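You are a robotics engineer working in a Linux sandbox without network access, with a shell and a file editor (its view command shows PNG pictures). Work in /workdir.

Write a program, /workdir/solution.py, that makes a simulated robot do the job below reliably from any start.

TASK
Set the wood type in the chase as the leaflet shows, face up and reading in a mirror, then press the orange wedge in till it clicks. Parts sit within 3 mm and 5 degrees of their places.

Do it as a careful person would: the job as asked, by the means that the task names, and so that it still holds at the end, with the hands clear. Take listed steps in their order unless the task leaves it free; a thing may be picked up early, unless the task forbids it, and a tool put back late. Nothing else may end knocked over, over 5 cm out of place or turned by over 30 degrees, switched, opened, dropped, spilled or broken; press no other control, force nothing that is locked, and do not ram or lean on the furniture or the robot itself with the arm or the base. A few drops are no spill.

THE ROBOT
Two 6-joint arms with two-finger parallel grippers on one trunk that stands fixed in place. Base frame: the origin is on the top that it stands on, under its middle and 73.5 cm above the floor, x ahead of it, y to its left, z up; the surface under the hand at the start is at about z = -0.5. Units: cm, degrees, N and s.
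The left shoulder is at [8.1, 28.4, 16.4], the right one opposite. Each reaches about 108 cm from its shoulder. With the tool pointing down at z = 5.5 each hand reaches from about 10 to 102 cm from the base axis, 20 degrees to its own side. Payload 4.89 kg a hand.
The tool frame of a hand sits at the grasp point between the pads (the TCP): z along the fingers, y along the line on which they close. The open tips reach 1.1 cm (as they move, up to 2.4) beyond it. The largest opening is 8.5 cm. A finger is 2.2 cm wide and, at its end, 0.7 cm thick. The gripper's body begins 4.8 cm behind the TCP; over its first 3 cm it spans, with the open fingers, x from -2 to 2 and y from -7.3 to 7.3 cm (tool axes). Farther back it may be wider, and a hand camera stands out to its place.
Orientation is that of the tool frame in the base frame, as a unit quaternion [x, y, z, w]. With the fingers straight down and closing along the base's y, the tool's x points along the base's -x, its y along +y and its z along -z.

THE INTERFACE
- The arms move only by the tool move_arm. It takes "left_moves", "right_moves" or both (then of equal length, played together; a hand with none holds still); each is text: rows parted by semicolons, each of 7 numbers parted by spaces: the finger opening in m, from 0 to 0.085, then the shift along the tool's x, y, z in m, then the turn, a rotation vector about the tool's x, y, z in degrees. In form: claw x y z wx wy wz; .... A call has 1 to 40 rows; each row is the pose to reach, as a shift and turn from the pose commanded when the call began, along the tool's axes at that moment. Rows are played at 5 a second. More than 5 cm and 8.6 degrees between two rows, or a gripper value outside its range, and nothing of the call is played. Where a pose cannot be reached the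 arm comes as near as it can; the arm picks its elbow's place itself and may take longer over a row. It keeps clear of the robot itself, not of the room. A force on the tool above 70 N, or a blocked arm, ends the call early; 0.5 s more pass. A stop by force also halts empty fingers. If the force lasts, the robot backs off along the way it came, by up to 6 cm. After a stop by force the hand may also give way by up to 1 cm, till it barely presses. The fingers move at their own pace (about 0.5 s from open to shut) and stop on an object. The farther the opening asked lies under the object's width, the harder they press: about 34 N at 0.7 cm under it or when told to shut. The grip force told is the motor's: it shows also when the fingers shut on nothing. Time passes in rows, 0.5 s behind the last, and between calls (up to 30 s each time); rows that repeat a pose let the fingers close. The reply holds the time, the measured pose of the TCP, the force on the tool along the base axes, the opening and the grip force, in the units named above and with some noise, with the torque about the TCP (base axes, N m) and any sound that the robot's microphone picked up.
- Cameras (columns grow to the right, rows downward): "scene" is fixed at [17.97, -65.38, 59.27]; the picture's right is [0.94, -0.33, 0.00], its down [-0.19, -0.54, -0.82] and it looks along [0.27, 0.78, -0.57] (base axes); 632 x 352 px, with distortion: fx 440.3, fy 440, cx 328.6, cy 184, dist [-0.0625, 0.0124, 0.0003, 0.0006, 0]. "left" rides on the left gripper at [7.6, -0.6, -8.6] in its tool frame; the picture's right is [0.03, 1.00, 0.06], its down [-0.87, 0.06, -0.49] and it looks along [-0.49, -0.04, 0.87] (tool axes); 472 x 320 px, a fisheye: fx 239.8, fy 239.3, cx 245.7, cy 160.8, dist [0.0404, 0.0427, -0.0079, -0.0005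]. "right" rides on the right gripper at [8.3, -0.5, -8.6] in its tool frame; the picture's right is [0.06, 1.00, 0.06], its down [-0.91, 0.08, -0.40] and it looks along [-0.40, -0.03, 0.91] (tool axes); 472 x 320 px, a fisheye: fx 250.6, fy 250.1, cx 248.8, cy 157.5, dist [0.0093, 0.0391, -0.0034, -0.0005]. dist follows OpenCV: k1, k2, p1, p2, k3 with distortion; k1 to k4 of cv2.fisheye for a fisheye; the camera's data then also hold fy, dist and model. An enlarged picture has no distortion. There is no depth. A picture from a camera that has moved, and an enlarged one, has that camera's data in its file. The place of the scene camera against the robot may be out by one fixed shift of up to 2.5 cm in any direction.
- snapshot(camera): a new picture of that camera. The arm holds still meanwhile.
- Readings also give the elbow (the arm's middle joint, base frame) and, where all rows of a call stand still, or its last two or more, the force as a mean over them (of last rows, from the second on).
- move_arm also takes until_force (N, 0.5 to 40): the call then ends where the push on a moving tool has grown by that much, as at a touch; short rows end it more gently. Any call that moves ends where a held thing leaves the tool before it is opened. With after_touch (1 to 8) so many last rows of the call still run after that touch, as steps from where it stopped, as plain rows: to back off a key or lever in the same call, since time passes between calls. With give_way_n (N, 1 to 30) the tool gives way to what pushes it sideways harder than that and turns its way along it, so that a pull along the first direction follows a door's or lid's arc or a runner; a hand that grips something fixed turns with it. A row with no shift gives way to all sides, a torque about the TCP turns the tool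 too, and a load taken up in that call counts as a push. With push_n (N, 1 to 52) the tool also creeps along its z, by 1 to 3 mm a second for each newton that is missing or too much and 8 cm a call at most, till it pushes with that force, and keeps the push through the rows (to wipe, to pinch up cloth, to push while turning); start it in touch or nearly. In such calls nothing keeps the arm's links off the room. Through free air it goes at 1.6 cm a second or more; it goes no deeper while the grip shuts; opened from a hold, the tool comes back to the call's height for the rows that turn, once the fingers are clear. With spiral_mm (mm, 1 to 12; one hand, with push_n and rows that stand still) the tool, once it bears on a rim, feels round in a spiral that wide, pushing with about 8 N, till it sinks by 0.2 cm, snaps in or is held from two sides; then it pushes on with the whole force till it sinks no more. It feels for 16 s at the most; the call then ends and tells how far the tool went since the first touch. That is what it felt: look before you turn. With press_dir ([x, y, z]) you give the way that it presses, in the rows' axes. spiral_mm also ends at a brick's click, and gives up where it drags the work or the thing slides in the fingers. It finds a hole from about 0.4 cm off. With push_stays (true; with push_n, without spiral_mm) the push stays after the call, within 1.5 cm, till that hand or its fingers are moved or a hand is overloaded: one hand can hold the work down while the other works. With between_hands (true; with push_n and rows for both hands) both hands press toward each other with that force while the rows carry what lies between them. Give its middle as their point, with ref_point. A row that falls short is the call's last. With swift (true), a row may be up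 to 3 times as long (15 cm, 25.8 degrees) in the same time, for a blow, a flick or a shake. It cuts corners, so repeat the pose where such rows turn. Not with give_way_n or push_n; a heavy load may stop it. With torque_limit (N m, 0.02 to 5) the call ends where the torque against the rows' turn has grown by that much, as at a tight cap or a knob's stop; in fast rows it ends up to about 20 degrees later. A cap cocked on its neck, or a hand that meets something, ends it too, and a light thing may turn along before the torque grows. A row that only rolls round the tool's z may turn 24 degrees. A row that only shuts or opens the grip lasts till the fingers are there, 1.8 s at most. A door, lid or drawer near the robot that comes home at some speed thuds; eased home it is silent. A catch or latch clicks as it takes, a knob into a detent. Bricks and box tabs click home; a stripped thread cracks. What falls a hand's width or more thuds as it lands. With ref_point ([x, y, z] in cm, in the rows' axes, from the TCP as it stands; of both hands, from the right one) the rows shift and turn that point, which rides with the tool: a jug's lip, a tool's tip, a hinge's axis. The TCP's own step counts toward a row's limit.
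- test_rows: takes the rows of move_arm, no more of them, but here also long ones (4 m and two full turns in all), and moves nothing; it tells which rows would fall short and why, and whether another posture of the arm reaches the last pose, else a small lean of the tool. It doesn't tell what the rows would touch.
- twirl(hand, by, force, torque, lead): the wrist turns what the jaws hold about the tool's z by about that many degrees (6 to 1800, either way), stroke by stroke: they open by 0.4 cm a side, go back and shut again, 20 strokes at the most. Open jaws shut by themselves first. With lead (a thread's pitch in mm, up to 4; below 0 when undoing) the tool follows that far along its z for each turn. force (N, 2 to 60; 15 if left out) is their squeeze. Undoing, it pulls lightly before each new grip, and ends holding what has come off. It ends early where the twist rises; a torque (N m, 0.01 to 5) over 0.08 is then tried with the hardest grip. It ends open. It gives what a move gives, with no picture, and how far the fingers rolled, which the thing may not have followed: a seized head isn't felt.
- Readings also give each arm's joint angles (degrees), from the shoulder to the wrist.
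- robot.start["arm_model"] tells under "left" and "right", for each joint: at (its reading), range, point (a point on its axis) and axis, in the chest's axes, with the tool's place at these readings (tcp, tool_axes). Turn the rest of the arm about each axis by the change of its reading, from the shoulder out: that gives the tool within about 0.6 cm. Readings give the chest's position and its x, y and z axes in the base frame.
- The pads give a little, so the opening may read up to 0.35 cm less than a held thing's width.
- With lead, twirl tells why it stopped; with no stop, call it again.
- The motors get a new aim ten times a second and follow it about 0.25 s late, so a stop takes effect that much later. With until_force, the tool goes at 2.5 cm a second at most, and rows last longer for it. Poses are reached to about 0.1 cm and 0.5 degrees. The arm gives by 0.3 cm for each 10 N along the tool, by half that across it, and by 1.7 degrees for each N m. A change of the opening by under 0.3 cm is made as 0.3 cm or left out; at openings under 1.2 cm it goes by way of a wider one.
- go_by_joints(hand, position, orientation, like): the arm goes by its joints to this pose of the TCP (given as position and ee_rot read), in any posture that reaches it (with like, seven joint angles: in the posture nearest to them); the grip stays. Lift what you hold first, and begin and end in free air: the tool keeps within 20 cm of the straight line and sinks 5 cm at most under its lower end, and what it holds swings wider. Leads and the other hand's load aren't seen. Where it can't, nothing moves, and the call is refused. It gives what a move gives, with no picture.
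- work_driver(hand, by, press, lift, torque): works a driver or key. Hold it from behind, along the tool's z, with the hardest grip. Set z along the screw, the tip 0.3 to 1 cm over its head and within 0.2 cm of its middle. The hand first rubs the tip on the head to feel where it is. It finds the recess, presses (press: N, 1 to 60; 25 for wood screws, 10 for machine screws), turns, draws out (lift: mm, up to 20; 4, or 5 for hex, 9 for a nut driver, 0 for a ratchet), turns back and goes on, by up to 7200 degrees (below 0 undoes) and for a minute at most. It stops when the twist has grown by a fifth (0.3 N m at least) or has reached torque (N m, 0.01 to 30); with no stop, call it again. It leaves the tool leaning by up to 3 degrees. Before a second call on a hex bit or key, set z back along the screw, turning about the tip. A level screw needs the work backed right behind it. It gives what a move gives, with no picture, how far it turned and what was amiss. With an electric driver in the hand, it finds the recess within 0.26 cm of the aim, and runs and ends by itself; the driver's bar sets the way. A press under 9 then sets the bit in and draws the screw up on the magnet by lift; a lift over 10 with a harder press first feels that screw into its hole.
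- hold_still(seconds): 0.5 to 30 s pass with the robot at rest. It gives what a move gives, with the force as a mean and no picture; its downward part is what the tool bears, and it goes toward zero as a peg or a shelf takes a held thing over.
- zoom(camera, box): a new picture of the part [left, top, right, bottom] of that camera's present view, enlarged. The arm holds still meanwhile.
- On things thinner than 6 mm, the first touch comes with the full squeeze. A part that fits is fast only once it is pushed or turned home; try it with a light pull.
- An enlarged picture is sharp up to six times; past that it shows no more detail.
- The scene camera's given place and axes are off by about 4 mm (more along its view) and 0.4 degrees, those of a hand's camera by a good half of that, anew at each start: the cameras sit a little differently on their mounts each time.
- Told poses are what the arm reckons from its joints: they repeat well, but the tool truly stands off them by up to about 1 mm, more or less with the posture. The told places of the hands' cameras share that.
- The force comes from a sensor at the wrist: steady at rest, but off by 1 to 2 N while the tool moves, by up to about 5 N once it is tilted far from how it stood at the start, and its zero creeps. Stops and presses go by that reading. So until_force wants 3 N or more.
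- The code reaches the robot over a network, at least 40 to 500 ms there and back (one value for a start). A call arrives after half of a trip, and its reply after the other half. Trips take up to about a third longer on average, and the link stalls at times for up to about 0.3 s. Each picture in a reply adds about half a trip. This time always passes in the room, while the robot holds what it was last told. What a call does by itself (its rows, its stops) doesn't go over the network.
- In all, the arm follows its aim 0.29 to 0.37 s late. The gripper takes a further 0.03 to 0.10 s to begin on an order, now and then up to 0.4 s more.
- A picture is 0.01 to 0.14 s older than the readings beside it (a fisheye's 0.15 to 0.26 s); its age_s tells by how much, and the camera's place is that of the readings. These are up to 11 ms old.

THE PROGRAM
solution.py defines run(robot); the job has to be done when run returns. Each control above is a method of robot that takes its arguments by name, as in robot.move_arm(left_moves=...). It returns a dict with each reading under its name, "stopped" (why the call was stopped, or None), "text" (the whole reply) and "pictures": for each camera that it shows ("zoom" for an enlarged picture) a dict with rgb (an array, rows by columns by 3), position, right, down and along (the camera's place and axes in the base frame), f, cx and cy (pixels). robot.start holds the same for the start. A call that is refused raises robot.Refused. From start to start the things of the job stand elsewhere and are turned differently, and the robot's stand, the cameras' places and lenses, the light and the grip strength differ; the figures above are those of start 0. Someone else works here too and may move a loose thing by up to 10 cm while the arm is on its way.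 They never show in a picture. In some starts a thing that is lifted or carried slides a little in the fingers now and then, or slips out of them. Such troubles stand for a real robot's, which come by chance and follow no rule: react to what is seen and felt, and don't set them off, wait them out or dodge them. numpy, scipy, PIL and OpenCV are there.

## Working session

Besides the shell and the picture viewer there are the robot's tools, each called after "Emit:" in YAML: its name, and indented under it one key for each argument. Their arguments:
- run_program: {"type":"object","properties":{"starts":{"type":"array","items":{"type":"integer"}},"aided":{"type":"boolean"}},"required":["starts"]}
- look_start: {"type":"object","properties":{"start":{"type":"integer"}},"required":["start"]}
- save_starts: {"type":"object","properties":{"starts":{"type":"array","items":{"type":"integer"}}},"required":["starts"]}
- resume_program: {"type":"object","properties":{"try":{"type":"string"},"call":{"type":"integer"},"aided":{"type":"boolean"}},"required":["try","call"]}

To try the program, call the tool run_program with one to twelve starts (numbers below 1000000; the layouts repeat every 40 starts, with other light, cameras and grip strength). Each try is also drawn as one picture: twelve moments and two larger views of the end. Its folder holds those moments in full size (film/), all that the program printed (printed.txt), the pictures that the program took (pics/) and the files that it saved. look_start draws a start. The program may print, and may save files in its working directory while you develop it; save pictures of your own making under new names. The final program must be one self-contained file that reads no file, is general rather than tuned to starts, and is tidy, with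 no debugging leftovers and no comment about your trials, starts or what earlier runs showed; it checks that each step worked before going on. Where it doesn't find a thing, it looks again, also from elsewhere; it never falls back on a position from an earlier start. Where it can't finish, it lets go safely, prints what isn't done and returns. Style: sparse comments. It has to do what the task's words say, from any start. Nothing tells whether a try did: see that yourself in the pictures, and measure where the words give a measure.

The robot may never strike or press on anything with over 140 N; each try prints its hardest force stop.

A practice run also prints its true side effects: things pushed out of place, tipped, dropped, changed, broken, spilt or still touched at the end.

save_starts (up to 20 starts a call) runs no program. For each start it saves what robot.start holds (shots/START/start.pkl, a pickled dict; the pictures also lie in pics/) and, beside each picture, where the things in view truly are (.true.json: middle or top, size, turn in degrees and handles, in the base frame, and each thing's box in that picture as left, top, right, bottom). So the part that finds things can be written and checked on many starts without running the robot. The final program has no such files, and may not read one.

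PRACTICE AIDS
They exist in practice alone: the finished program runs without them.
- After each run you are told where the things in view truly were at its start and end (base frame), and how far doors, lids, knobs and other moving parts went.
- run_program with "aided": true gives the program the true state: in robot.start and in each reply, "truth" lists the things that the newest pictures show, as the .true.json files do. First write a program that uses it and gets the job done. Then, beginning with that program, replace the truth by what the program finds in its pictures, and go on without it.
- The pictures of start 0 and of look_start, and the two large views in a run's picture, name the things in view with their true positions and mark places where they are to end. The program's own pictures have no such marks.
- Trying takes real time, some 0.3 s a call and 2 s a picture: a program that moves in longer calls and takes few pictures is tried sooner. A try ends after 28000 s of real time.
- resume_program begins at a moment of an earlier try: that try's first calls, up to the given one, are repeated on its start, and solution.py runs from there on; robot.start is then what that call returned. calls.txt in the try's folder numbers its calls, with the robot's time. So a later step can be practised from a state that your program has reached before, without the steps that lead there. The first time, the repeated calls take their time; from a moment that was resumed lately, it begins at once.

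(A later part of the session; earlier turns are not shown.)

```bash
cd /workdir && cat src/c_see.py
```

```text
# ---------------------------------------------------------------- pictures

RIM_TINT = np.float32([-0.5, 1.0, 0.0])
INK_TINT = np.float32([0.0, 1.0, -0.5])
MOUNT_PLAY = [0.25, 0.25, 0.3, 0.25, 0.25, 0.25]
ON_TABLE = [0.2, 0.2, 0.1, 0.01, 0.01, 4.0]


class View:
    """A picture of a hand's camera."""

    def __init__(self, data, side, screens=()):
        self.rgb = cv2.GaussianBlur(data['rgb'].astype(np.float32), (0, 0), 0.8)
        self.side, self.screens = side, list(screens)
        self.told = frame(data['position'], np.transpose([data['right'], data['down'], data['along']]))
        self.focal = np.array([data['f'], data.get('fy', data['f'])])
        self.centre = np.array([data['cx'], data['cy']])
        self.fisheye = data['dist'] if data.get('model') == 'fisheye' else None
        self.size = np.array(self.rgb.shape[1::-1])
        self.mount(np.eye(4))

    def mount(self, correction):
        """Corrects how the camera sits on the hand."""
        pose = self.told @ correction
        self.eye, self.inverse = origin(pose), inv(pose)
        return self

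    def project(self, points):
        q = carry(self.inverse, points)
        xy = q[..., :2] / np.maximum(q[..., 2:], 1e-3)
        if self.fisheye is not None:
            angle = np.minimum(np.arctan(norm(xy)), 1.4)[..., None]
            xy = unit(xy) * angle * np.polyval([*self.fisheye[::-1], 1.0], angle ** 2)
        return xy * self.focal + self.centre

    def shows(self, points, margin=3):
        pixels = self.project(points)
        return np.all((pixels >= margin) & (pixels <= self.size - 1 - margin), axis=-1)

    def sees(self, points, screens=()):
        """Which points are in the picture and behind neither the fingers nor these boxes."""
        return self.shows(points, 6) & ~hidden(self.eye, points, self.screens + list(screens))

    def resolution(self, point):
        """Pixels per cm."""
        return self.focal[0] / norm(point - self.eye)

    def smooth(self, point, blur):
        return cv2.GaussianBlur(self.rgb, (0, 0), max(0.3, blur * self.resolution(point)))

    def normals(self, points, directions):
        along = unit(self.project(points + 0.05 * directions) - self.project(points))
        return along[..., ::-1] * [-1, 1]

    def logs(self):
        return np.log(cv2.GaussianBlur(self.rgb, (0, 0), 0.9) + 8.0)


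def sample(image, pixels):
    flat = np.clip(pixels, -9, 9999).reshape(-1, 2).astype(np.float32)
    rows = np.resize(flat, (len(flat) // 1000 + 1, 1000, 2))
    values = cv2.remap(image, rows, None, cv2.INTER_LINEAR, borderMode=cv2.BORDER_REPLICATE)
    return values.reshape(-1, *image.shape[2:])[:len(flat)].reshape(pixels.shape[:-1] + image.shape[2:])


def disc(radius):
    return (norm(lattice(around(radius, 1), around(radius, 1))) <= radius + 0.01).astype(np.uint8)


def tinted(colours, tint):
    return np.sqrt(colours + 10.0) if tint is None else (colours @ tint)[..., None] / 16


def edge_support(view, part, poses, chosen, tolerance):
    """For each pose, how clearly (0 to 1) the picture shows the chosen edge points of a part."""
    middle = origin(poses).mean(0)
    image = tinted(view.smooth(middle, tolerance / 2), None)
    facing = part.facing(poses, view.eye)
    chosen = chosen & facing.any(0)
    points, directions = part.edges(poses, chosen)
    pixels = view.project(points)
    across = view.normals(points, directions) * max(1.2, tolerance * view.resolution(middle))
    near, far = (norm(sample(image, pixels + k * across) - sample(image, pixels - k * across)) for k in (1, 2.2))
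    clarity = near / (near + 0.8) * near / np.maximum(far, near + 1e-6) * view.shows(points)
    return np.sum(clarity * facing[:, chosen], 1) / (facing[:, chosen].sum(1) + 1)


def find_edges(view, points, directions, reach, tint=None):
    """The strongest edge near each point: its pixel, its normal and a weight (which turns pixels into cm)."""
    middle = points.mean(0)
    resolution = view.resolution(middle)
    image = tinted(view.smooth(middle, reach / 12), tint)
    pixels, normals = view.project(points), view.normals(points, directions)
    offsets = np.linspace(-1, 1, 33) * max(3.0, reach * resolution)
    line = pixels[:, None] + offsets[:, None] * normals[:, None]
    across = normals[:, None] * max(1.0, reach * resolution / 10)
    along = normals[:, None, ::-1] * [1, -1] * 0.06 * resolution
    change = sum(sample(image, line + across + k * along) - sample(image, line - across + k * along) for k in (-1, 0, 1))
    change = change.reshape(len(points), len(offsets), -1) / 3
    strength = norm(change) if tint is None else np.maximum(change[..., 0], 0.0)
    best = np.argmax(strength * (1 - 0.5 * np.linspace(-1, 1, 33) ** 2), axis=1)
    window = np.abs(np.arange(33) - best[:, None]) <= 4
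    peak = strength[np.arange(len(points)), best]
    mass = np.maximum(strength - 0.7 * peak[:, None], 0.0) * window + 1e-9
    offset = mass @ offsets / mass.sum(1)
    weight = peak / (peak + 0.5) * (np.abs(best - 16) < 16) * view.shows(points, 5)
    return pixels + offset[:, None] * normals, normals, weight / resolution


def fit(arrange, priors, reaches, tint=None):
    """Finds the corrections (zero at first, of about the priors' size) that lay model edges on picture edges.

    arrange(corrections) gives a list of (view, points, directions) in the base frame.
    Returns the corrections and the share of the points that then lie on an edge.
    """
    priors = np.array(priors, float)
    values = np.zeros(len(priors))

    def residuals(x):
        miss = np.concatenate([np.sum((view.project(points) - pixels) * normals, -1) * weights
                               for (view, points, _), (pixels, normals, weights) in zip(arrange(x * priors), found)])
        return np.concatenate([8 * reach * np.sign(miss) * np.sqrt(np.log1p((6 * miss / reach) ** 2)), x])

    for reach in reaches:
        found = [find_edges(*item, reach, tint) for item in arrange(values * priors)]
        values = least_squares(residuals, values, max_nfev=12).x
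    on_edge = []
    for (view, points, _), (pixels, normals, weights) in zip(arrange(values * priors), found):
        resolution = view.resolution(points.mean(0))
        miss = np.abs(np.sum((view.project(points) - pixels) * normals, -1))
        on_edge.append((miss < max(1.0, 0.04 * resolution)) & (weights * resolution > 0.35))
    return values * priors, np.mean(np.concatenate(on_edge))


def fit_part(views, part, guesses, priors, screens=(), tries=1):
    """The part's pose, from the best few of the guesses, and its share of matching edge points.

    The priors tell how freely it may shift along and turn about a guess's own axes.
    """
    def visible(view, pose):
        return view.sees(part.edges(pose, slice(None))[0], screens)

    def arrange(step):
        return [(view, *part.edges(guess @ nudge(step), chosen)) for view, chosen in sights]

    best = guesses[len(guesses) // 2], 0.0
    promise = sum(edge_support(view, part, guesses, visible(view, best[0]), 0.1) for view in views)
    for _ in range(min(tries, len(guesses))):
        guess = guesses[np.argmax(promise)]
        promise[alike(guess, guesses, 0.2, 7)] = -1.0
        sights = [(view, visible(view, guess) & part.facing(guess, view.eye)) for view in views]
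        sights = [(view, chosen) for view, chosen in sights if chosen.sum() > 20]
        if sights:
            step, support = fit(arrange, priors, (0.2, 0.12, 0.1))
            if support > best[1]:
                best = guess @ nudge(step), support
    return best


def glyph_templates(scale, cell):
    """Each letter block's top at every 10 degrees: masks, and patterns of zero mean and unit length."""
    size, fine = 2 * int(2.0 * scale / cell) + 1, 4
    keys, masks, patterns = [], [], []
    for name, angle in itertools.product(GLYPHS, range(0, 360, 10)):
        top = rectangle(WIDTHS[name] / 2 - 0.03, LENGTH / 2 - 0.03, 0.0)[:, :2]
        layers = []
        for polygons in ([top], [top] + GLYPHS[name]):
            canvas = np.zeros((size * fine, size * fine), np.uint8)
            corners = [np.array(p) @ turn('z', angle)[:2, :2].T * scale / cell * fine + (size * fine - 1) / 2
                       for p in polygons]
            cv2.fillPoly(canvas, [np.round(c[:, ::-1] * 16).astype(np.int32) for c in corners], 1, shift=4)
            layers.append(cv2.resize(canvas.astype(np.float32), (size, size), interpolation=cv2.INTER_AREA).ravel())
        mask = (layers[0] > 0.7).astype(np.float32)
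        keys.append((name, angle))
        masks.append(mask / mask.sum())
        patterns.append(unit(mask * (layers[1] - layers[1] @ masks[-1])) / np.sqrt(mask.sum()))
    return size, keys, np.transpose(masks), np.transpose(patterns).astype(np.float32)


class Reader:
    """Reads the letters."""
    CELL = 0.16

    def __init__(self, chase):
        self.chase = chase
        self.size, self.keys, self.masks, self.patterns = glyph_templates(chase.scale, self.CELL)

    def plan_view(self, view, height):
        """The picture laid on a level plane, with the plane's points and where it is valid."""
        coarse = lattice(np.arange(-6, 85, 2.0), np.arange(-70, 105, 2.0), [self.chase.table + height])[:, :, 0]
        seen = coarse[view.shows(coarse) & (unit(view.eye - coarse)[..., 2] > 0.5)]
        seen = seen if len(seen) else coarse[0, :1]
        low, high = seen.min(0) - 2, seen.max(0) + 2
        points = lattice(*(np.arange(low[k], high[k], self.CELL) for k in (0, 1)), seen[:1, 2])[:, :, 0]
        colours = sample(view.smooth(np.median(seen, 0), self.CELL / 3), view.project(points))
        return colours, points, cv2.erode(view.shows(points).astype(np.uint8), disc(1.3 / self.CELL)) > 0

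    def correlate(self, patches):
        patches = patches.reshape(-1, self.size ** 2)
        variance = patches ** 2 @ self.masks - (patches @ self.masks) ** 2
        return patches @ self.patterns / np.sqrt(np.maximum(variance, 0) + 4)

    def match(self, view, part, pose):
        """How well the picture shows the block's letter if it has this pose; None where its face is turned away."""
        span = around(self.CELL * (self.size // 2), self.CELL)
        face = carry(pose, lattice(span, span, [part.half[2] + RELIEF / 2]))
        if unit(view.eye - origin(pose)) @ pose[:3, 2] < 0.25:
            return None
        ink = sample(view.smooth(origin(pose), self.CELL / 4), view.project(face)) @ INK_TINT
        return float(self.correlate(ink)[0, self.keys.index((part.name, 0))])

    def letters(self, view):
        """The blocks that show their letter, each with a score."""
        scale = self.chase.scale
        colours, points, valid = self.plan_view(view, scale * (HEIGHT + RELIEF / 2))
        ink = colours @ INK_TINT
        mean = cv2.blur(colours, (15, 15))
        spread = np.sqrt(np.maximum(cv2.blur(ink ** 2, (11, 11)) - cv2.blur(ink, (11, 11)) ** 2, 0))
        woody = (mean[..., 0] > 0.9 * mean[..., 1]) & (mean[..., 0] > mean[..., 2])
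        cells = np.argwhere(valid & woody & (spread > 0.05 * mean[..., 1] + 1))
        windows = np.lib.stride_tricks.sliding_window_view(np.pad(ink, self.size // 2, 'edge'), (self.size,) * 2)
        best, which = np.zeros(ink.shape, np.float32), np.zeros(ink.shape, int)
        for start in range(0, len(cells), 4000):
            index = tuple(cells[start:start + 4000].T)
            scores = self.correlate(windows[index])
            best[index], which[index] = scores.max(1), scores.argmax(1)
        found = []
        for cell in map(tuple, np.argwhere((best > 0.68) & (best == cv2.dilate(best, disc(2.0 / self.CELL))))):
            name, angle = self.keys[which[cell]]
            if name == 'heart' and colours[cell][0] < 1.25 * colours[cell][1]:
                continue
            part = Part(name, scale)
            guess = shift(*points[cell][:2], self.chase.table + part.half[2]) @ turn('z', angle + around(4, 2))
            part.pose, support = fit_part([view], part, guess, ON_TABLE)
            part.score = float(best[cell] + support) / 2
            found.append(part)
        return [part for part in found if part.score > 0.64]


def hues(view):
    """How much brighter, redder and yellower than the green table each pixel is."""
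    logs = view.logs()
    values = np.stack([logs[..., 1], logs[..., 0] - logs[..., 1], logs[..., 1] - logs[..., 2]])
    green = values[2] - 3 * values[1]
    return values - np.median(values[:, green > np.percentile(green, 75)], axis=1)[:, None, None]


def orangeness(views, point):
    """How red a lump is in the picture with the least glare."""
    points = point + CUBE * [0.5, 0.5, 0.3]
    return max((np.median(sample(hues(view)[1], view.project(points))) for view in views if view.sees(points).all()),
               default=0.0)


def likeness(view, chase, point):
    """How much (0 to 1) each pixel has a part's colour: redder than the table, yellower than the chase, not dark grey."""
    bright, red, yellow = hues(view)
    off_chase = np.ones_like(red)
    for pose, half in chase.boxes():
        corners = np.clip(view.project(carry(pose, CUBE * half)), -9999, 9999).astype(np.int32)
        cv2.fillConvexPoly(off_chase, cv2.convexHull(corners), 0.0)
    share = np.clip((red - 0.08) / 0.08, 0, 1) * np.clip((yellow + 0.3 - 0.3 * red) / 0.15, off_chase, 1)
    share *= (bright > -0.6) | (view.logs() @ [1, 0, -1] > 0.3)
    share = cv2.morphologyEx(share, cv2.MORPH_OPEN, disc(2))
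    return cv2.morphologyEx(share, cv2.MORPH_CLOSE, disc(0.45 * view.resolution(point)))


class Hull:
    """The space between two corners where the pictures agree on a part's colour and nothing known stands."""

    def __init__(self, views, chase, low, high, cell, is_free):
        self.low, self.cell = np.array(low), cell
        self.points = lattice(*(np.arange(a, b, cell) for a, b in zip(low, high)))
        points = self.points.reshape(-1, 3)
        total, count = np.zeros(len(points)), np.zeros(len(points))
        for view in views:
            seen = np.flatnonzero(view.shows(points))
            seen = seen[view.sees(points[seen])]
            if len(seen):
                total[seen] += sample(likeness(view, chase, points[seen].mean(0)), view.project(points[seen]))
                count[seen] += 1
        values = (total / (count + 0.1)) ** 2
        values[values > 0.01] *= is_free(points[values > 0.01])
        self.values = values.reshape(self.points.shape[:3])

    def lumps(self):
        """The middles of lumps of a part's size, the most distinct first."""
        def blurred(size):
            return ndimage.uniform_filter(self.values, 2 * int(size / self.cell / 2) + 1, mode='constant')

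        core = blurred(1.9)
        merit = core - 1.5 * blurred(5.5)
        peaks = (core > 0.15) & (merit > 0.1) & (merit == ndimage.maximum_filter(merit, int(4.0 / self.cell)))
        return self.points[peaks][np.argsort(-merit[peaks])]

    def holds(self, part, poses):
        """How much of the part lies inside, at each of these poses."""
        points = carry(poses, CUBE * (part.half - 0.15))
        return ndimage.map_coordinates(self.values, np.moveaxis(points - self.low, -1, 0) / self.cell, order=1).mean(-1)


def find_pose(views, part, hull, reader, screens):
    """Fits a part that may lie any way round in the hull. Returns its pose and a score."""
    def merit(poses, tolerance):
        edges = np.mean([edge_support(view, part, poses, frame_edges, tolerance) for view in views], axis=0)
        return edges + hull.holds(part, poses)

    def letter_score(pose):
        matches = [reader.match(view, part, pose) for view in views] if part.name in GLYPHS else []
        return max([match for match in matches if match is not None], default=0.4)

    lumps = hull.lumps()
    if not len(lumps):
        return None, 0.0
    random = np.random.default_rng(0)
    frame_edges = (edge_model(part.name)[3][:, 0] == 1) & (np.arange(len(edge_model(part.name)[0])) % 3 == 1)
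    poses = frame(lumps[0] + random.normal(0, 0.3, (60000, 3)), Rotation.random(60000, random).as_matrix())
    poses = poses[np.argsort(-hull.holds(part, poses))[:4000]]
    for tolerance, kept in ((0.25, 300), (0.18, 100), (0.12, 40)):
        poses = np.repeat(poses[np.argsort(-merit(poses, tolerance))[:kept]], 12, axis=0)
        poses = poses @ nudge(tolerance * random.normal(0, [0.4, 0.4, 0.4, 18, 18, 18], (len(poses), 6)))
    poses = poses[np.argsort(-merit(poses, 0.1))]
    fits = []
    for _ in range(3):
        for quarter_turns in Rotation.create_group('O').as_matrix() if len(poses) else []:
            if np.abs(np.abs(quarter_turns) @ part.half - part.half).max() < 0.2:
                pose, support = fit_part(views, part, poses[:1] @ frame(rotation=quarter_turns), [0.2] * 3 + [5] * 3, screens)
                fits.append((support + letter_score(pose), pose, support * min(1.0, 0.4 + hull.holds(part, pose))))
        poses = poses[np.abs(np.abs(poses[:, :3, :3].swapaxes(1, 2) @ poses[:1, :3, :3]).max(1) - 1).max(1) > 0.02]
    return max(fits, key=lambda entry: entry[0])[1:]


def spot_chase(view):
    """A score and a rough guess for the chase in a wide picture: a pale rim round a red floor."""
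    cell, guesses = 0.35, []
    x, y = np.abs(np.moveaxis(lattice(around(12.6, cell), around(3.2, cell)), -1, 0))
    for angle in range(0, 180, 2):
        plane = shift(35, 20, RIM_HEIGHT - 0.5) @ turn('z', angle)
        points = carry(plane, lattice(around(70, cell), around(45, cell), [0.0])[:, :, 0])
        colours = sample(view.rgb, view.project(points)) * view.shows(points)[..., None]
        pale = (colours[..., 1] + 8) / (colours[..., 0] + 8) + np.log(colours[..., 1] + 8) / 4
        for scale in (0.95, 1.0, 1.05):
            outside = np.maximum(x / scale - SLOT_LENGTH / 2, y / scale - SLOT_WIDTH / 2)
            rim = np.clip((RAIL / 2 - np.abs(outside - RAIL / 2)) / cell + 0.5, 0, 1).astype(np.float32)
            score = cv2.matchTemplate(pale.astype(np.float32), rim, cv2.TM_CCOEFF_NORMED)
            index = np.unravel_index(np.argmax(score), score.shape)
            middle = points[index[0] + len(x) // 2, index[1] + x.shape[1] // 2]
            guesses.append((float(score[index]), Chase(frame(middle) @ turn('z', angle), scale)))
    return max(guesses, key=lambda guess: guess[0])


def fit_chase(chase, views, reaches, priors, mounts=None):
    """Refines the chase (x, y, z, turn, scale) and, if given, how each camera sits on its hand."""
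    points, directions = chase.outline()
    inward = np.cross(UP, directions)
    sides = sorted({view.side for view in views}) if mounts is not None else []

    def unpack(values):
        moved = Chase(chase.pose @ shift(*values[:3]) @ turn('z', values[3]), chase.scale + values[4])
        return moved, {side: nudge(values[6 + 6 * k:12 + 6 * k]) for k, side in enumerate(sides)}

    def arrange(values):
        moved, corrections = unpack(values)
        items = []
        for view, keep in zip(views, in_view):
            bloom = values[5] / view.resolution(origin(chase.pose))
            placed = carry(moved.pose, moved.scale * points[keep] + bloom * inward[keep])
            items.append((view.mount(corrections[view.side]) if sides else view, placed,
                          directions[keep] @ moved.pose[:3, :3].T))
        return items

    guessed = carry(chase.pose, chase.scale * points)
    in_view = [view.shows(guessed, 12) & view.sees(guessed) for view in views]
    if min(keep.sum() for keep in in_view) < 4:
        return chase, 0.0
    values, support = fit(arrange, [*priors, 1.0, *MOUNT_PLAY * len(sides)], reaches, RIM_TINT)
    moved, corrections = unpack(values)
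    if sides:
        mounts.update(corrections)
    return moved, support


def arrow_evidence(chase, view):
    """Positive where the yellow arrow lies on the rail at the +x end, negative at the other."""
    def yellowness(sign):
        shaft = lattice(np.linspace(8.7, 10.2, 8), -SLOT_WIDTH / 2 - np.array([0.45, 0.55, 0.65]), [0.0])[:, :, 0]
        spots = [carry(chase.pose, chase.scale * shaft * [sign, sign * rail, 1]) for rail in (1, -1)]
        if not view.shows(np.array(spots)).all():
            return 0.0
        arrow, plain = (sample(view.rgb, view.project(spot)) @ [0.5, 0.5, -1] for spot in spots)
        return max(0.0, np.median(arrow.max(1)) - np.median(plain.max(1)))

    return yellowness(1) - yellowness(-1)
```

```bash
cd /workdir && cat src/d_room.py src/e_arm.py src/f_plan.py
```

```text
# ---------------------------------------------------------------- the room

def shows_table(view, points):
    """Where a wide picture shows the green top; the grey fingers serve as a white balance."""
    logs = view.logs()
    brightest = view.rgb.max(-1)
    fingers = (brightest > 15) & (brightest < 70) & (np.arange(len(logs))[:, None] >= 0.75 * len(logs))
    tone = sample(logs, view.project(points)) - (np.median(logs[fingers], 0) if fingers.sum() > 200 else 0.0)
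    green = (tone @ [-0.75, 1.0, -0.25] > 0.085) & (tone @ [0.0, 1.0, -1.0] > -0.1)
    green &= sample(view.rgb[..., 0], view.project(points)) < 232
    return green & view.shows(points) & (unit(view.eye - points)[..., 2] > 0.4)


class Room:
    """Walls and things on the table, taken to stand wherever no picture shows the bare top."""
    CORNER = np.array([-30.0, -100.0])

    def __init__(self, views, chase, known_boxes, bases):
        self.table = chase.table
        self.cells = lattice(self.CORNER[0] + np.arange(130), self.CORNER[1] + np.arange(220), [self.table])[:, :, 0]
        x = self.cells[..., 0]
        bare = np.any([shows_table(view, self.cells) for view in views], axis=0)
        labels, _ = ndimage.label(ndimage.binary_opening(bare, disc(1.5)))
        bare &= ndimage.binary_dilation(labels == np.argmax(np.bincount(labels[labels > 0])), disc(2))
        self.walls = self.corner(self.cells[bare & (x > 0)])
        for pose, half in chase.boxes() + known_boxes:
            bare |= box_distance(self.cells, pose, half) < 1.8
        self.open_top = ndimage.distance_transform_edt(bare & (x > 12))
        for base in bases:
            bare |= np.abs(self.cells - base)[..., :2].max(-1) < 11
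        blocked = ~bare & (x > 8)
        tall = ndimage.binary_dilation(ndimage.binary_opening(blocked & (x > 30), disc(6)), disc(3)) & blocked
        tall |= ndimage.binary_closing(tall, disc(5))
        blocked |= tall
        depth = np.cumsum(blocked, 0) - np.maximum.accumulate(np.cumsum(blocked, 0) * ~blocked, 0)
        labels, _ = ndimage.label(ndimage.binary_closing(blocked, disc(2)) | blocked)
        low = np.where(np.bincount(labels.ravel())[labels] > 30, 7.5, 3.0) * (labels > 0)
        self.heights = np.where(tall, np.minimum(1.5 + 1.9 * depth, 29), np.where(x > 17, low, np.minimum(low, 3.0)))
        self.field = ndimage.distance_transform_edt(np.arange(1, 46) > self.heights[..., None])

    @staticmethod
    def corner(top):
        """The two walls that fit most closely round the top, ahead and on the left, as normals and distances."""
        normals = turn('z', around(24, 1))[:, :3, :2]
        limits = (top @ normals).max(1)
        best = np.argmin((limits - [30.0, 20.0, 0.0] @ normals).sum(1))
        return list(zip(normals[best].T, limits[best] + 0.5))

    def distance(self, points):
        """To the walls and to what stands on the table, but for the chase and the parts."""
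        index = np.moveaxis(points - [*self.CORNER, self.table + 1], -1, 0)
        result = ndimage.map_coordinates(self.field, index, order=1, mode='nearest') - 0.3
        for normal, limit in self.walls:
            result = np.minimum(result, limit - points @ normal)
        return result


# ---------------------------------------------------------------- the arms

def tip_depth(opening):
    """How far the fingertips reach beyond the tool's origin."""
    return np.sqrt(5.72 ** 2 - (opening / 2 - 0.57) ** 2) - 3.3


def hand_balls(opening):
    """The hand as balls (x, y, z, radius) in the tool frame."""
    inner, tip = opening / 2, tip_depth(opening)
    side = [(x, inner + 0.35, tip - back, 0.38) for x in (-0.8, 0.0, 0.8) for back in (0.33, 1.1)]
    side += [(0, inner + 0.8, tip - 2.4, 1.1), (0, inner + 1.2, tip - 4.4, 1.4), (0, 3.9 + 0.18 * opening, -6.0, 1.8)]
    body = [(0, 0, -8.2, 3.8), (0, 0, -12.5, 3.9), (0, 0, -17.0, 4.1), (8.1, 0, -10.2, 2.6), (4.8, 0, -11.0, 2.0),
            (-4.0, 0, -10.5, 2.3)]
    return np.array(side + [(x, -y, z, r) for x, y, z, r in side] + body)


def gaps(balls, others):
    """The least gap between two sets of balls, for each pose."""
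    apart = norm(balls[..., :, None, :3] - others[..., None, :, :3])
    return (apart - balls[..., :, None, 3] - others[..., None, :, 3]).min((-1, -2))


def in_rows(start, goal, stride, spin=7.5):
    """Even steps along the straight line from one pose to another."""
    step = step_of(inv(start) @ goal)
    count = int(max(norm(step[:3]) / stride, norm(step[3:]) / spin)) + 1
    return start @ nudge(np.arange(1, count + 1)[:, None] * step / count)


class Arm:
    UPPER, FOREARM, WRIST, HAND, OFFSET = 42.5, 39.2, 10.0, 24.2, 13.4

    def __init__(self, robot, side):
        self.robot, self.side = robot, side
        self.base = np.array(robot.start['arm_model'][side]['point'][0]) + robot.start['chest position']
        self.inward = -np.sign(self.base[1])
        self.opening = min(8.5, robot.start[side + '_width'])
        self.note(robot.start)
        self.aim = self.pose
        self.lens = View(robot.start['pictures'][side], side)
        self.bracket = inv(self.pose) @ self.lens.told
        self.correction = np.eye(4)
        self.clicked = False

    def mount(self, correction):
        self.correction = correction

    def note(self, reply):
        self.reply = reply
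        self.pose = frame(self.reading('position'), Rotation.from_quat(self.reading('ee_rot')).as_matrix())

    def reading(self, name):
        return np.array(self.reply[f'{self.side}_{name}'], float)

    def heading(self, wrist):
        return bearing(wrist) - self.inward * np.degrees(np.arcsin(np.minimum(1, self.OFFSET / norm(wrist[..., :2]))))

    def posture(self, poses):
        """The wrist's place from the shoulder (3 numbers) and the hand's pitch, lean and roll against the arm."""
        wrist = origin(poses) - self.HAND * poses[..., :3, 2] - self.base
        relative = (turn('z', -self.heading(wrist)) @ poses @ DOWN)[..., :3, :3]
        return np.concatenate([wrist, Rotation.from_matrix(relative).as_euler('YXZ', degrees=True)], -1)

    def poses(self, postures):
        wrist = postures[..., :3]
        relative = frame(rotation=Rotation.from_euler('YXZ', postures[..., 3:], degrees=True).as_matrix())
        return frame(wrist + self.base) @ turn('z', self.heading(wrist)) @ relative @ DOWN @ shift(z=self.HAND)

    def links(self, poses):
        """Balls for shoulder and upper arm, for the forearm and for the wrist, and which poses are in reach."""
        posture = self.posture(poses)
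        swing = turn('z', self.heading(posture[:, :3]))
        ahead, inward, tool = swing[:, :3, 0], self.inward * swing[:, :3, 1], poses[:, :3, 2]
        link = unit(np.cross(tool, swing[:, :3, 1]))
        end = posture[:, :3] - self.WRIST * link - self.OFFSET * inward
        reach = norm(end)
        bend = np.arccos(np.clip((self.UPPER ** 2 + reach ** 2 - self.FOREARM ** 2) / (2 * self.UPPER * reach), -1, 1))
        rise = np.arctan2(end[:, 2], np.sum(end * ahead, -1)) + bend
        elbow = self.UPPER * (np.cos(rise)[:, None] * ahead + np.sin(rise)[:, None] * UP)
        groups = (
            [(0 * elbow - 11 * UP, 7.3), (0 * elbow - 5 * UP, 6.0), (0 * elbow, 6.0), (7 * inward, 6.0), (15 * inward, 6.0)]
            + [(k * elbow + 13.8 * inward, 5.3) for k in np.linspace(0.14, 1, 7)] + [(elbow + 7 * inward, 5.8)],
            [(elbow + inward, 5.8)] + [(elbow + k * (end - elbow) + 0.7 * inward, 4.1) for k in np.linspace(0.14, 1, 7)],
            [(end + k * inward, 4.2) for k in (-1.5, 6.5, 13.4)] + [(posture[:, :3] - 5 * link, 4.1)]
            + [(posture[:, :3] + k * tool, 4.2) for k in (-2.0, 3.0)])
        balls = [np.stack([np.c_[centre + self.base, np.full(len(poses), radius)] for centre, radius in group], 1)
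                 for group in groups]
        feasible = ((reach > 14) & (reach < self.UPPER + self.FOREARM - 1.5) & (norm(posture[:, :2]) > 19)
                    & (np.abs(posture[:, 5]) < 170) & (np.abs(posture[:, 4]) < 68))
        return balls, feasible

    def hand(self, poses, opening):
        balls = hand_balls(opening)
        return np.concatenate([carry(poses, balls[:, :3]), np.broadcast_to(balls[:, 3:], (len(poses), len(balls), 1))], -1)

    def body(self, poses):
        return np.concatenate([*self.links(poses)[0], self.hand(poses, 8.5)], 1)

    def sweep(self, start, goal, bulge=None):
        """Rows from one pose to another: straight, or with a bulge, round the shoulder."""
        first, last = self.posture(start), self.posture(goal)
        share = np.linspace(0, 1, 200)[:, None]
        postures = first + share * (last - first)
        if bulge is not None:
            angle = np.radians(bearing(first) + share * (bearing(last) - bearing(first)))
            radius = norm(first[:2]) + share * (norm(last[:2]) - norm(first[:2])) + bulge * np.sin(np.pi * share)
            postures[:, :2] = radius * np.c_[np.cos(angle), np.sin(angle)]
        postures[:, 2] += np.linspace(start[2, 3], goal[2, 3], 200) - self.poses(postures)[:, 2, 3]
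        poses = self.poses(postures)
        steps = step_of(inv(poses[:-1]) @ poses[1:])
        effort = np.r_[0, np.cumsum(np.maximum(norm(steps[:, :3]) / 4.0, norm(steps[:, 3:]) / 7.5) + 1e-9)]
        marks = np.linspace(0, effort[-1], int(effort[-1]) + 2)[1:]
        return self.poses(np.transpose([np.interp(marks, effort, column) for column in postures.T]))

    def play(self, poses, opening=None, rest=2, **options):
        """Moves through the poses, rests at the last for some rows and returns why it stopped early, if it did."""
        self.opening = self.opening if opening is None else opening
        poses = np.reshape(poses, (-1, 4, 4))
        poses = np.concatenate([poses] + [poses[-1:]] * rest)
        for chunk in np.array_split(poses, len(poses) // 22 + 1):
            steps = step_of(inv(self.aim) @ chunk) / [100, 100, 100, 1, 1, 1]
            rows = ';'.join(' '.join(f'{value:.5f}' for value in (self.opening / 100, *step)) for step in steps)
            self.note(self.robot.move_arm(**{self.side + '_moves': rows}, **options))
            self.aim = chunk[-1]
            self.clicked |= any(word in str(self.reply.get('heard')) for word in ('click', 'snap'))
            odd = {k: v for k, v in self.reply.items() if not k.startswith(('left', 'right', 'chest', 'text', 'pict', 'stop', 'time'))}  #DEV
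            if odd or (self.reply['stopped'] and 'as much as was asked' not in self.reply['stopped']) or 'out of reach' in self.reply['text']: log('  !', self.reply['stopped'], odd, [l for l in self.reply['text'].splitlines() if 'out of reach' in l])  #DEV
            if self.reply['stopped']:
                self.aim = self.pose
                break
        return self.reply['stopped']

    def line(self, goal, stride=3.0, **options):
        return self.play(in_rows(self.aim, goal, stride), **options)

    def grip(self, opening):
        self.play(self.aim, opening, rest=3)

    def snapshot(self):
        return View(self.robot.snapshot(camera=self.side)['pictures'][self.side], self.side).mount(self.correction)

    def zoom(self, box):
        reply = self.robot.zoom(camera=self.side, box=[int(value) for value in box])
        self.aim = self.pose
        return View(reply['pictures']['zoom'], self.side, self.fingers()).mount(self.correction)

    def zoom_at(self, point, radius):
        self.lens.told = self.pose @ self.bracket
        half = np.clip(radius * self.lens.mount(self.correction).resolution(point), 40, min(self.lens.size) / 2 - 1)
        middle = np.clip(self.lens.project(point), half, self.lens.size - half)
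        return self.zoom([*(middle - half), *(middle + half)])

    def fingers(self):
        """Boxes round the two fingers."""
        width = float(self.reading('width'))
        return [(self.pose @ shift(0, side * (width / 2 + 1.0), tip_depth(width) - 3.5), np.array([1.2, 1.04, 3.6]))
                for side in (1, -1)]

    def park(self, heading):
        """A pose high over the table; a positive heading points away from the other arm."""
        wrist = carry(turn('z', -self.inward * heading), [41.0, self.inward * self.OFFSET, 62.0])
        return self.poses(np.r_[wrist, 0.0, 0.0, 0.0])


# ---------------------------------------------------------------- planning

POLE = np.array([[0.0, 0.0, z, 4.0] for z in range(0, 100, 5)])
PARKS = (5, 35, 65, -30, -60)
DARING = (0.0, 1.0, 2.0, 3.2)
APPROACH, LIFT, PLAY = 5.5, 4.6, 1.3


class Grip:
    """A hold on a part: the tool's pose in the part's frame, as planned and as measured, and the width held."""

    def __init__(self, tool, width):
        self.planned = self.tool = tool
        self.width, self.open = width, width + PLAY


def setting_grips(part):
    """From straight above and across the length, with the fingers behind the side that meets the line."""
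    width = 2 * part.half[1]
    behind = min(0.0, part.half[0] - 1.1 - 0.3)
    tool = shift(behind, 0, SLOT_DEPTH * part.scale + 0.2 - part.half[2] + tip_depth(width))
    return [Grip(tool @ turn('z', spin) @ DOWN, width) for spin in (0, 180)]


def moving_grips(part, attitude, turning):
    """Tilted grips across a level axis of a resting part, each with the attitude in which it is set down again.

    Turning ones bring the part a quarter turn nearer to upright. The last ones take it by its top only.
    """
    up, top = np.round(attitude[2, :3]), part.half_height(attitude)
    tilts = (45, -45, 38, -38, 52, -52) if turning else (0, 15, -15, 28, -28, 40, -40, 50, -50)
    holds = [(tilt, max(0.0, 0.3 + 1.1 * np.sin(np.radians(abs(tilt))) - top)) for tilt in tilts]
    holds += [] if turning else [(tilt, top - depth) for depth in (0.55, 0.25) for tilt in tilts[:7]]
    for (tilt, rise), axis, sign in itertools.product(holds, np.flatnonzero(up == 0), (1, -1)):
        across, width = sign * np.eye(3)[axis], 2 * part.half[axis]
        after = attitude @ nudge([0, 0, 0, *(-90 * turning * np.sign(tilt) * across)])
        if not turning or after[2, 2] > attitude[2, 2] + 0.5:
            relief = RELIEF * part.scale * (axis == 2 and part.name in GLYPHS)
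            tip = frame(rise * up + relief / 2 * UP, np.transpose([np.cross(across, -up), across, -up]))
            yield Grip(tip @ turn('y', tilt) @ shift(z=-tip_depth(width) - 0.15), width + relief), after


def detour(arm, goal, is_clear):
    """Grows random ways from the hand and from the goal till two of them meet. Returns the rows, or None."""
    random = np.random.default_rng(0)
    spread = np.array([10.0, 10.0, 8.0, 14.0, 14.0, 60.0])
    trees = [[arm.aim]], [[goal]]
    for attempt in range(1500):
        own, opposite = trees[attempt % 2], trees[1 - attempt % 2]
        way = own[int(len(own) * random.random() ** 2)]
        posture = arm.posture(way[-1]) + spread * random.normal(0, random.uniform(0.2, 1.2), 6)
        via = arm.poses(posture * [1, 1, 1, 0.7, 0.7, 1])
        if is_clear(arm.sweep(way[-1], via)):
            own.append(way + [via])
            ends = arm.posture(np.array([way[-1] for way in opposite]))
            stops = own[-1] + opposite[np.argmin(norm((ends - arm.posture(via)) / spread))][::-1]
            if is_clear(arm.sweep(via, stops[len(own[-1])])):
                stops = stops[::-1] if attempt % 2 else stops
                return np.concatenate([[*arm.sweep(a, b), b] for a, b in zip(stops, stops[1:])])
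    return None


class Planner:
    """Knows where everything is and finds clear poses and ways for the arms."""

    def __init__(self, robot):
        self.arms = [Arm(robot, 'left'), Arm(robot, 'right')]
        self.room = self.chase = self.setter = None
        self.parts = {}
        self.daring, self.failed = 0.0, []

    def other(self, arm):
        return self.arms[arm is self.arms[0]]

    def obstacles(self, skip):
        return self.chase.boxes() + [part.box() for part in self.parts.values() if part is not skip]

    def slacks(self, arm, poses, opening, other_pose, part=None, grip=None):
        """The slack of each pose (columns) against its reach and each obstacle (rows); below zero it is too near.

        The part is left out of the obstacles; with a grip it rides in the hand.
        """
        (upper, forearm, wrist), feasible = arm.links(poses)
        hand = arm.hand(poses, opening)
        moving = np.concatenate([upper[:, 3:], forearm, wrist, hand], 1)
        slack = [gaps(wrist, upper) - 4.6, gaps(hand, upper) - 3.8, gaps(hand, forearm) - 3.0, gaps(moving, POLE) - 1.0,
                 gaps(moving, self.other(arm).body(other_pose[None])) - 3.6, np.where(feasible, 9.0, -9.0)]
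        if self.room is not None:
            slack.append((self.room.distance(moving[..., :3]) - moving[..., 3]).min(1) - 0.3)
            slack.append(3 * ((hand[..., 2] - hand[..., 3]).min(1) - self.room.table))
            if grip is not None:
                corners = carry(poses @ inv(grip.tool), CUBE * part.half)
                hand = np.concatenate([hand, np.pad(corners, [(0, 0), (0, 0), (0, 1)], constant_values=0.3)], 1)
                slack += [self.room.distance(corners).min(1), corners[..., 2].min(1) - self.room.table - 1.0]
            slack += [2 * (box_distance(hand[..., :3], *box) - hand[..., 3]).min(1) for box in self.obstacles(part)]
        return np.array(slack)

    def clearance(self, *situation, daring=0.0):
        """The least slack of each pose. Daring narrows the margins to the robot itself, which it keeps clear of anyway."""
        slacks = self.slacks(*situation)
        return np.minimum(slacks[:5].min(0) + daring, slacks[5:].min(0))

    def access(self, arm, poses, opening, other_pose, part, daring=0.0):
        """The slack for coming down to each of these poses and for rising from it."""
        stages = (poses, poses @ shift(z=-APPROACH / 2), poses @ shift(z=-APPROACH), shift(z=LIFT) @ poses)
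        return np.min([self.clearance(arm, stage, opening, other_pose, part, daring=daring) for stage in stages], axis=0)

    def route(self, arm, goal, opening, other_pose, part=None, grip=None, floor=-np.inf):
        """The lowest clear way to a pose (up, across and down), else a detour, else None."""
        def is_clear(rows):
            return rows[:, 2, 3].min() > lowest - 0.5 and np.all(self.slacks(arm, rows, *situation).T >= needed)

        situation = opening, other_pose, part, grip
        needed = np.minimum(1.0, self.slacks(arm, np.array([arm.aim, goal]), *situation).min(1) - 0.4)
        lowest = min(arm.aim[2, 3], goal[2, 3])
        if self.clearance(arm, goal[None], *situation, daring=DARING[-1]) < -0.4:
            return None
        for rise, bulge in itertools.product((0, 3, 8, 15, 24, 34), (None, 0.0, 8.0, -8.0, 18.0)):
            start, end = (shift(z=max(0.0, max(floor, lowest) + rise - pose[2, 3])) @ pose for pose in (arm.aim, goal))
            rows = np.concatenate([in_rows(arm.aim, start, 4.0), start[None], arm.sweep(start, end, bulge),
                                   end[None], in_rows(end, goal, 3.0)])
            if is_clear(rows):
                return rows
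        return detour(arm, goal, is_clear)

    def resting_poses(self, part, attitude):
        """Ways to set a part down on bare table where the setting hand can take it on, the handiest first."""
        room, seat = self.room, origin(self.chase.seat(part))
        park = self.other(self.setter).park(PARKS[0])
        spots = room.cells[::3, ::3][room.open_top[::3, ::3] > 4.5]
        spots = spots[np.min([box_distance(spots, *box) for box in self.obstacles(part)], axis=0) > 4.0]
        for _, tool in self.failed:
            spots = spots[norm(spots - origin(tool)) > 7.0]
        spots = spots[np.argsort(norm(spots - seat) + 0.6 * norm(spots - origin(part.pose)))][:150]
        grip = max(setting_grips(part), key=lambda grip: self.seat_access(self.setter, part, grip, park))
        above = frame(spots + 8 * UP) @ DOWN
        spots = spots[self.clearance(self.setter, above, grip.open, park, part) > 2.0][:40]
        places = frame(spots + UP * part.half_height(attitude))
        places = (places[:, None] @ turn('z', np.arange(0, 360, 30)) @ attitude).reshape(-1, 4, 4)
        grips = [grip] if attitude[2, 2] > 0.9 else [grip for grip, _ in moving_grips(part, attitude, True)][:2]
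        if len(places):
            slack = [self.access(self.setter, places @ grip.tool, grip.open, park, part) for grip in grips]
            places = places[np.max(slack, axis=0) > 0.6]
        return places

    def takes(self, arm, pose, grip, other_pose, part):
        """The slack for taking a part at this pose; none where the same has failed before."""
        tool = pose @ grip.tool
        if any(side == arm.side and alike(tool, old, 1.0, 5.0) for side, old in self.failed):
            return -1.0
        return self.access(arm, tool[None], grip.open, other_pose, part, self.daring)[0]

    def seat_access(self, arm, part, grip, other_pose):
        poses = shift(z=np.array([2.5, 6.5])) @ self.chase.seat(part) @ grip.tool
        return self.clearance(arm, poses, grip.open, other_pose, part, daring=self.daring).min()

    def direct_plan(self, arm, part, other_pose):
        """A grip that takes the part from where it stands to its seat; a reversible part may be turned about."""
        if part.pose[2, 2] < 0.9:
            return None
        options = []
        for spin in (0, 180)[:1 + (part.name in REVERSIBLE)]:
            pose = part.pose @ turn('z', spin)
            for penalty, grip in zip((0.0, 0.5), setting_grips(part)):
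                slack = min(self.takes(arm, pose, grip, other_pose, part), self.seat_access(arm, part, grip, other_pose))
                if slack > 0:
                    options.append((min(slack, 1.5) - penalty, pose, grip))
        return max(options, key=lambda option: option[0])[1:] if options else None

    def relay_plan(self, arm, part, other_pose, turning, known):
        """A grip and a place to which it can move the part, or turn it a quarter toward upright."""
        options = []
        for grip, attitude in moving_grips(part, levelled(frame(rotation=part.pose[:3, :3])), turning):
            slack = self.takes(arm, part.pose, grip, other_pose, part)
            if slack > 0:
                options.append((min(slack, 0.6) - 0.01 * len(options), grip, attitude))
        for _, grip, attitude in sorted(options, key=lambda option: -option[0]):
            key = tuple(np.round(attitude[2, :3]))
            places = known[key] = known[key] if key in known else self.resting_poses(part, attitude)
            if len(places):
                places = places[self.access(arm, places @ grip.tool, grip.open, other_pose, part) > 0.3]
            if len(places):
                swing = np.abs(arm.posture(places @ grip.tool) - arm.posture(part.pose @ grip.tool))[:, 3:].sum(1)
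                return grip, places[np.argmin(swing + 0.5 * np.arange(len(places)))]
        return None

    def parks(self, arm):
        """The arm's parks that are clear of the room."""
        poses = np.array([arm.park(heading) for heading in PARKS])
        return poses[self.clearance(arm, poses, 8.5, self.other(arm).park(PARKS[1])) > 0]

    def plan(self, part):
        """(arm, park of the other arm, grip, place on the table or None for the seat) for the part's next move."""
        known = {}
        for self.daring, self.failed in [(daring, self.failed) for daring in DARING] + [(DARING[-1], [])]:
            for park in self.parks(self.other(self.setter)):
                direct = self.direct_plan(self.setter, part, park)
                if direct:
                    part.pose, grip = direct
                    return self.setter, park, grip, None
            for turning, arm in itertools.product((True, False), (self.setter, self.other(self.setter))):
                for park in self.parks(self.other(arm)) if levelled(part.pose)[2, 2] < 0.5 or not turning else []:
                    relay = self.relay_plan(arm, part, park, turning, known)
                    if relay:
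                        return arm, park, *relay
        raise Trouble(f'no hand can reach the {part.name} block')

    def choose_setter(self):
        """The arm that reaches both ends of the slot and can take the most blocks straight there."""
        def merit(arm):
            park = self.other(arm).park(PARKS[0])
            parts = [self.parts[name] for name in LINE if name in self.parts]
            seats = min(max(self.seat_access(arm, part, grip, park) for grip in setting_grips(part))
                        for part in (Part(name, self.chase.scale) for name in LINE + ['wedge']))
            return min(seats, 1.0), sum(self.direct_plan(arm, part, park) is not None for part in parts)

        self.setter = max(self.arms, key=merit)
```

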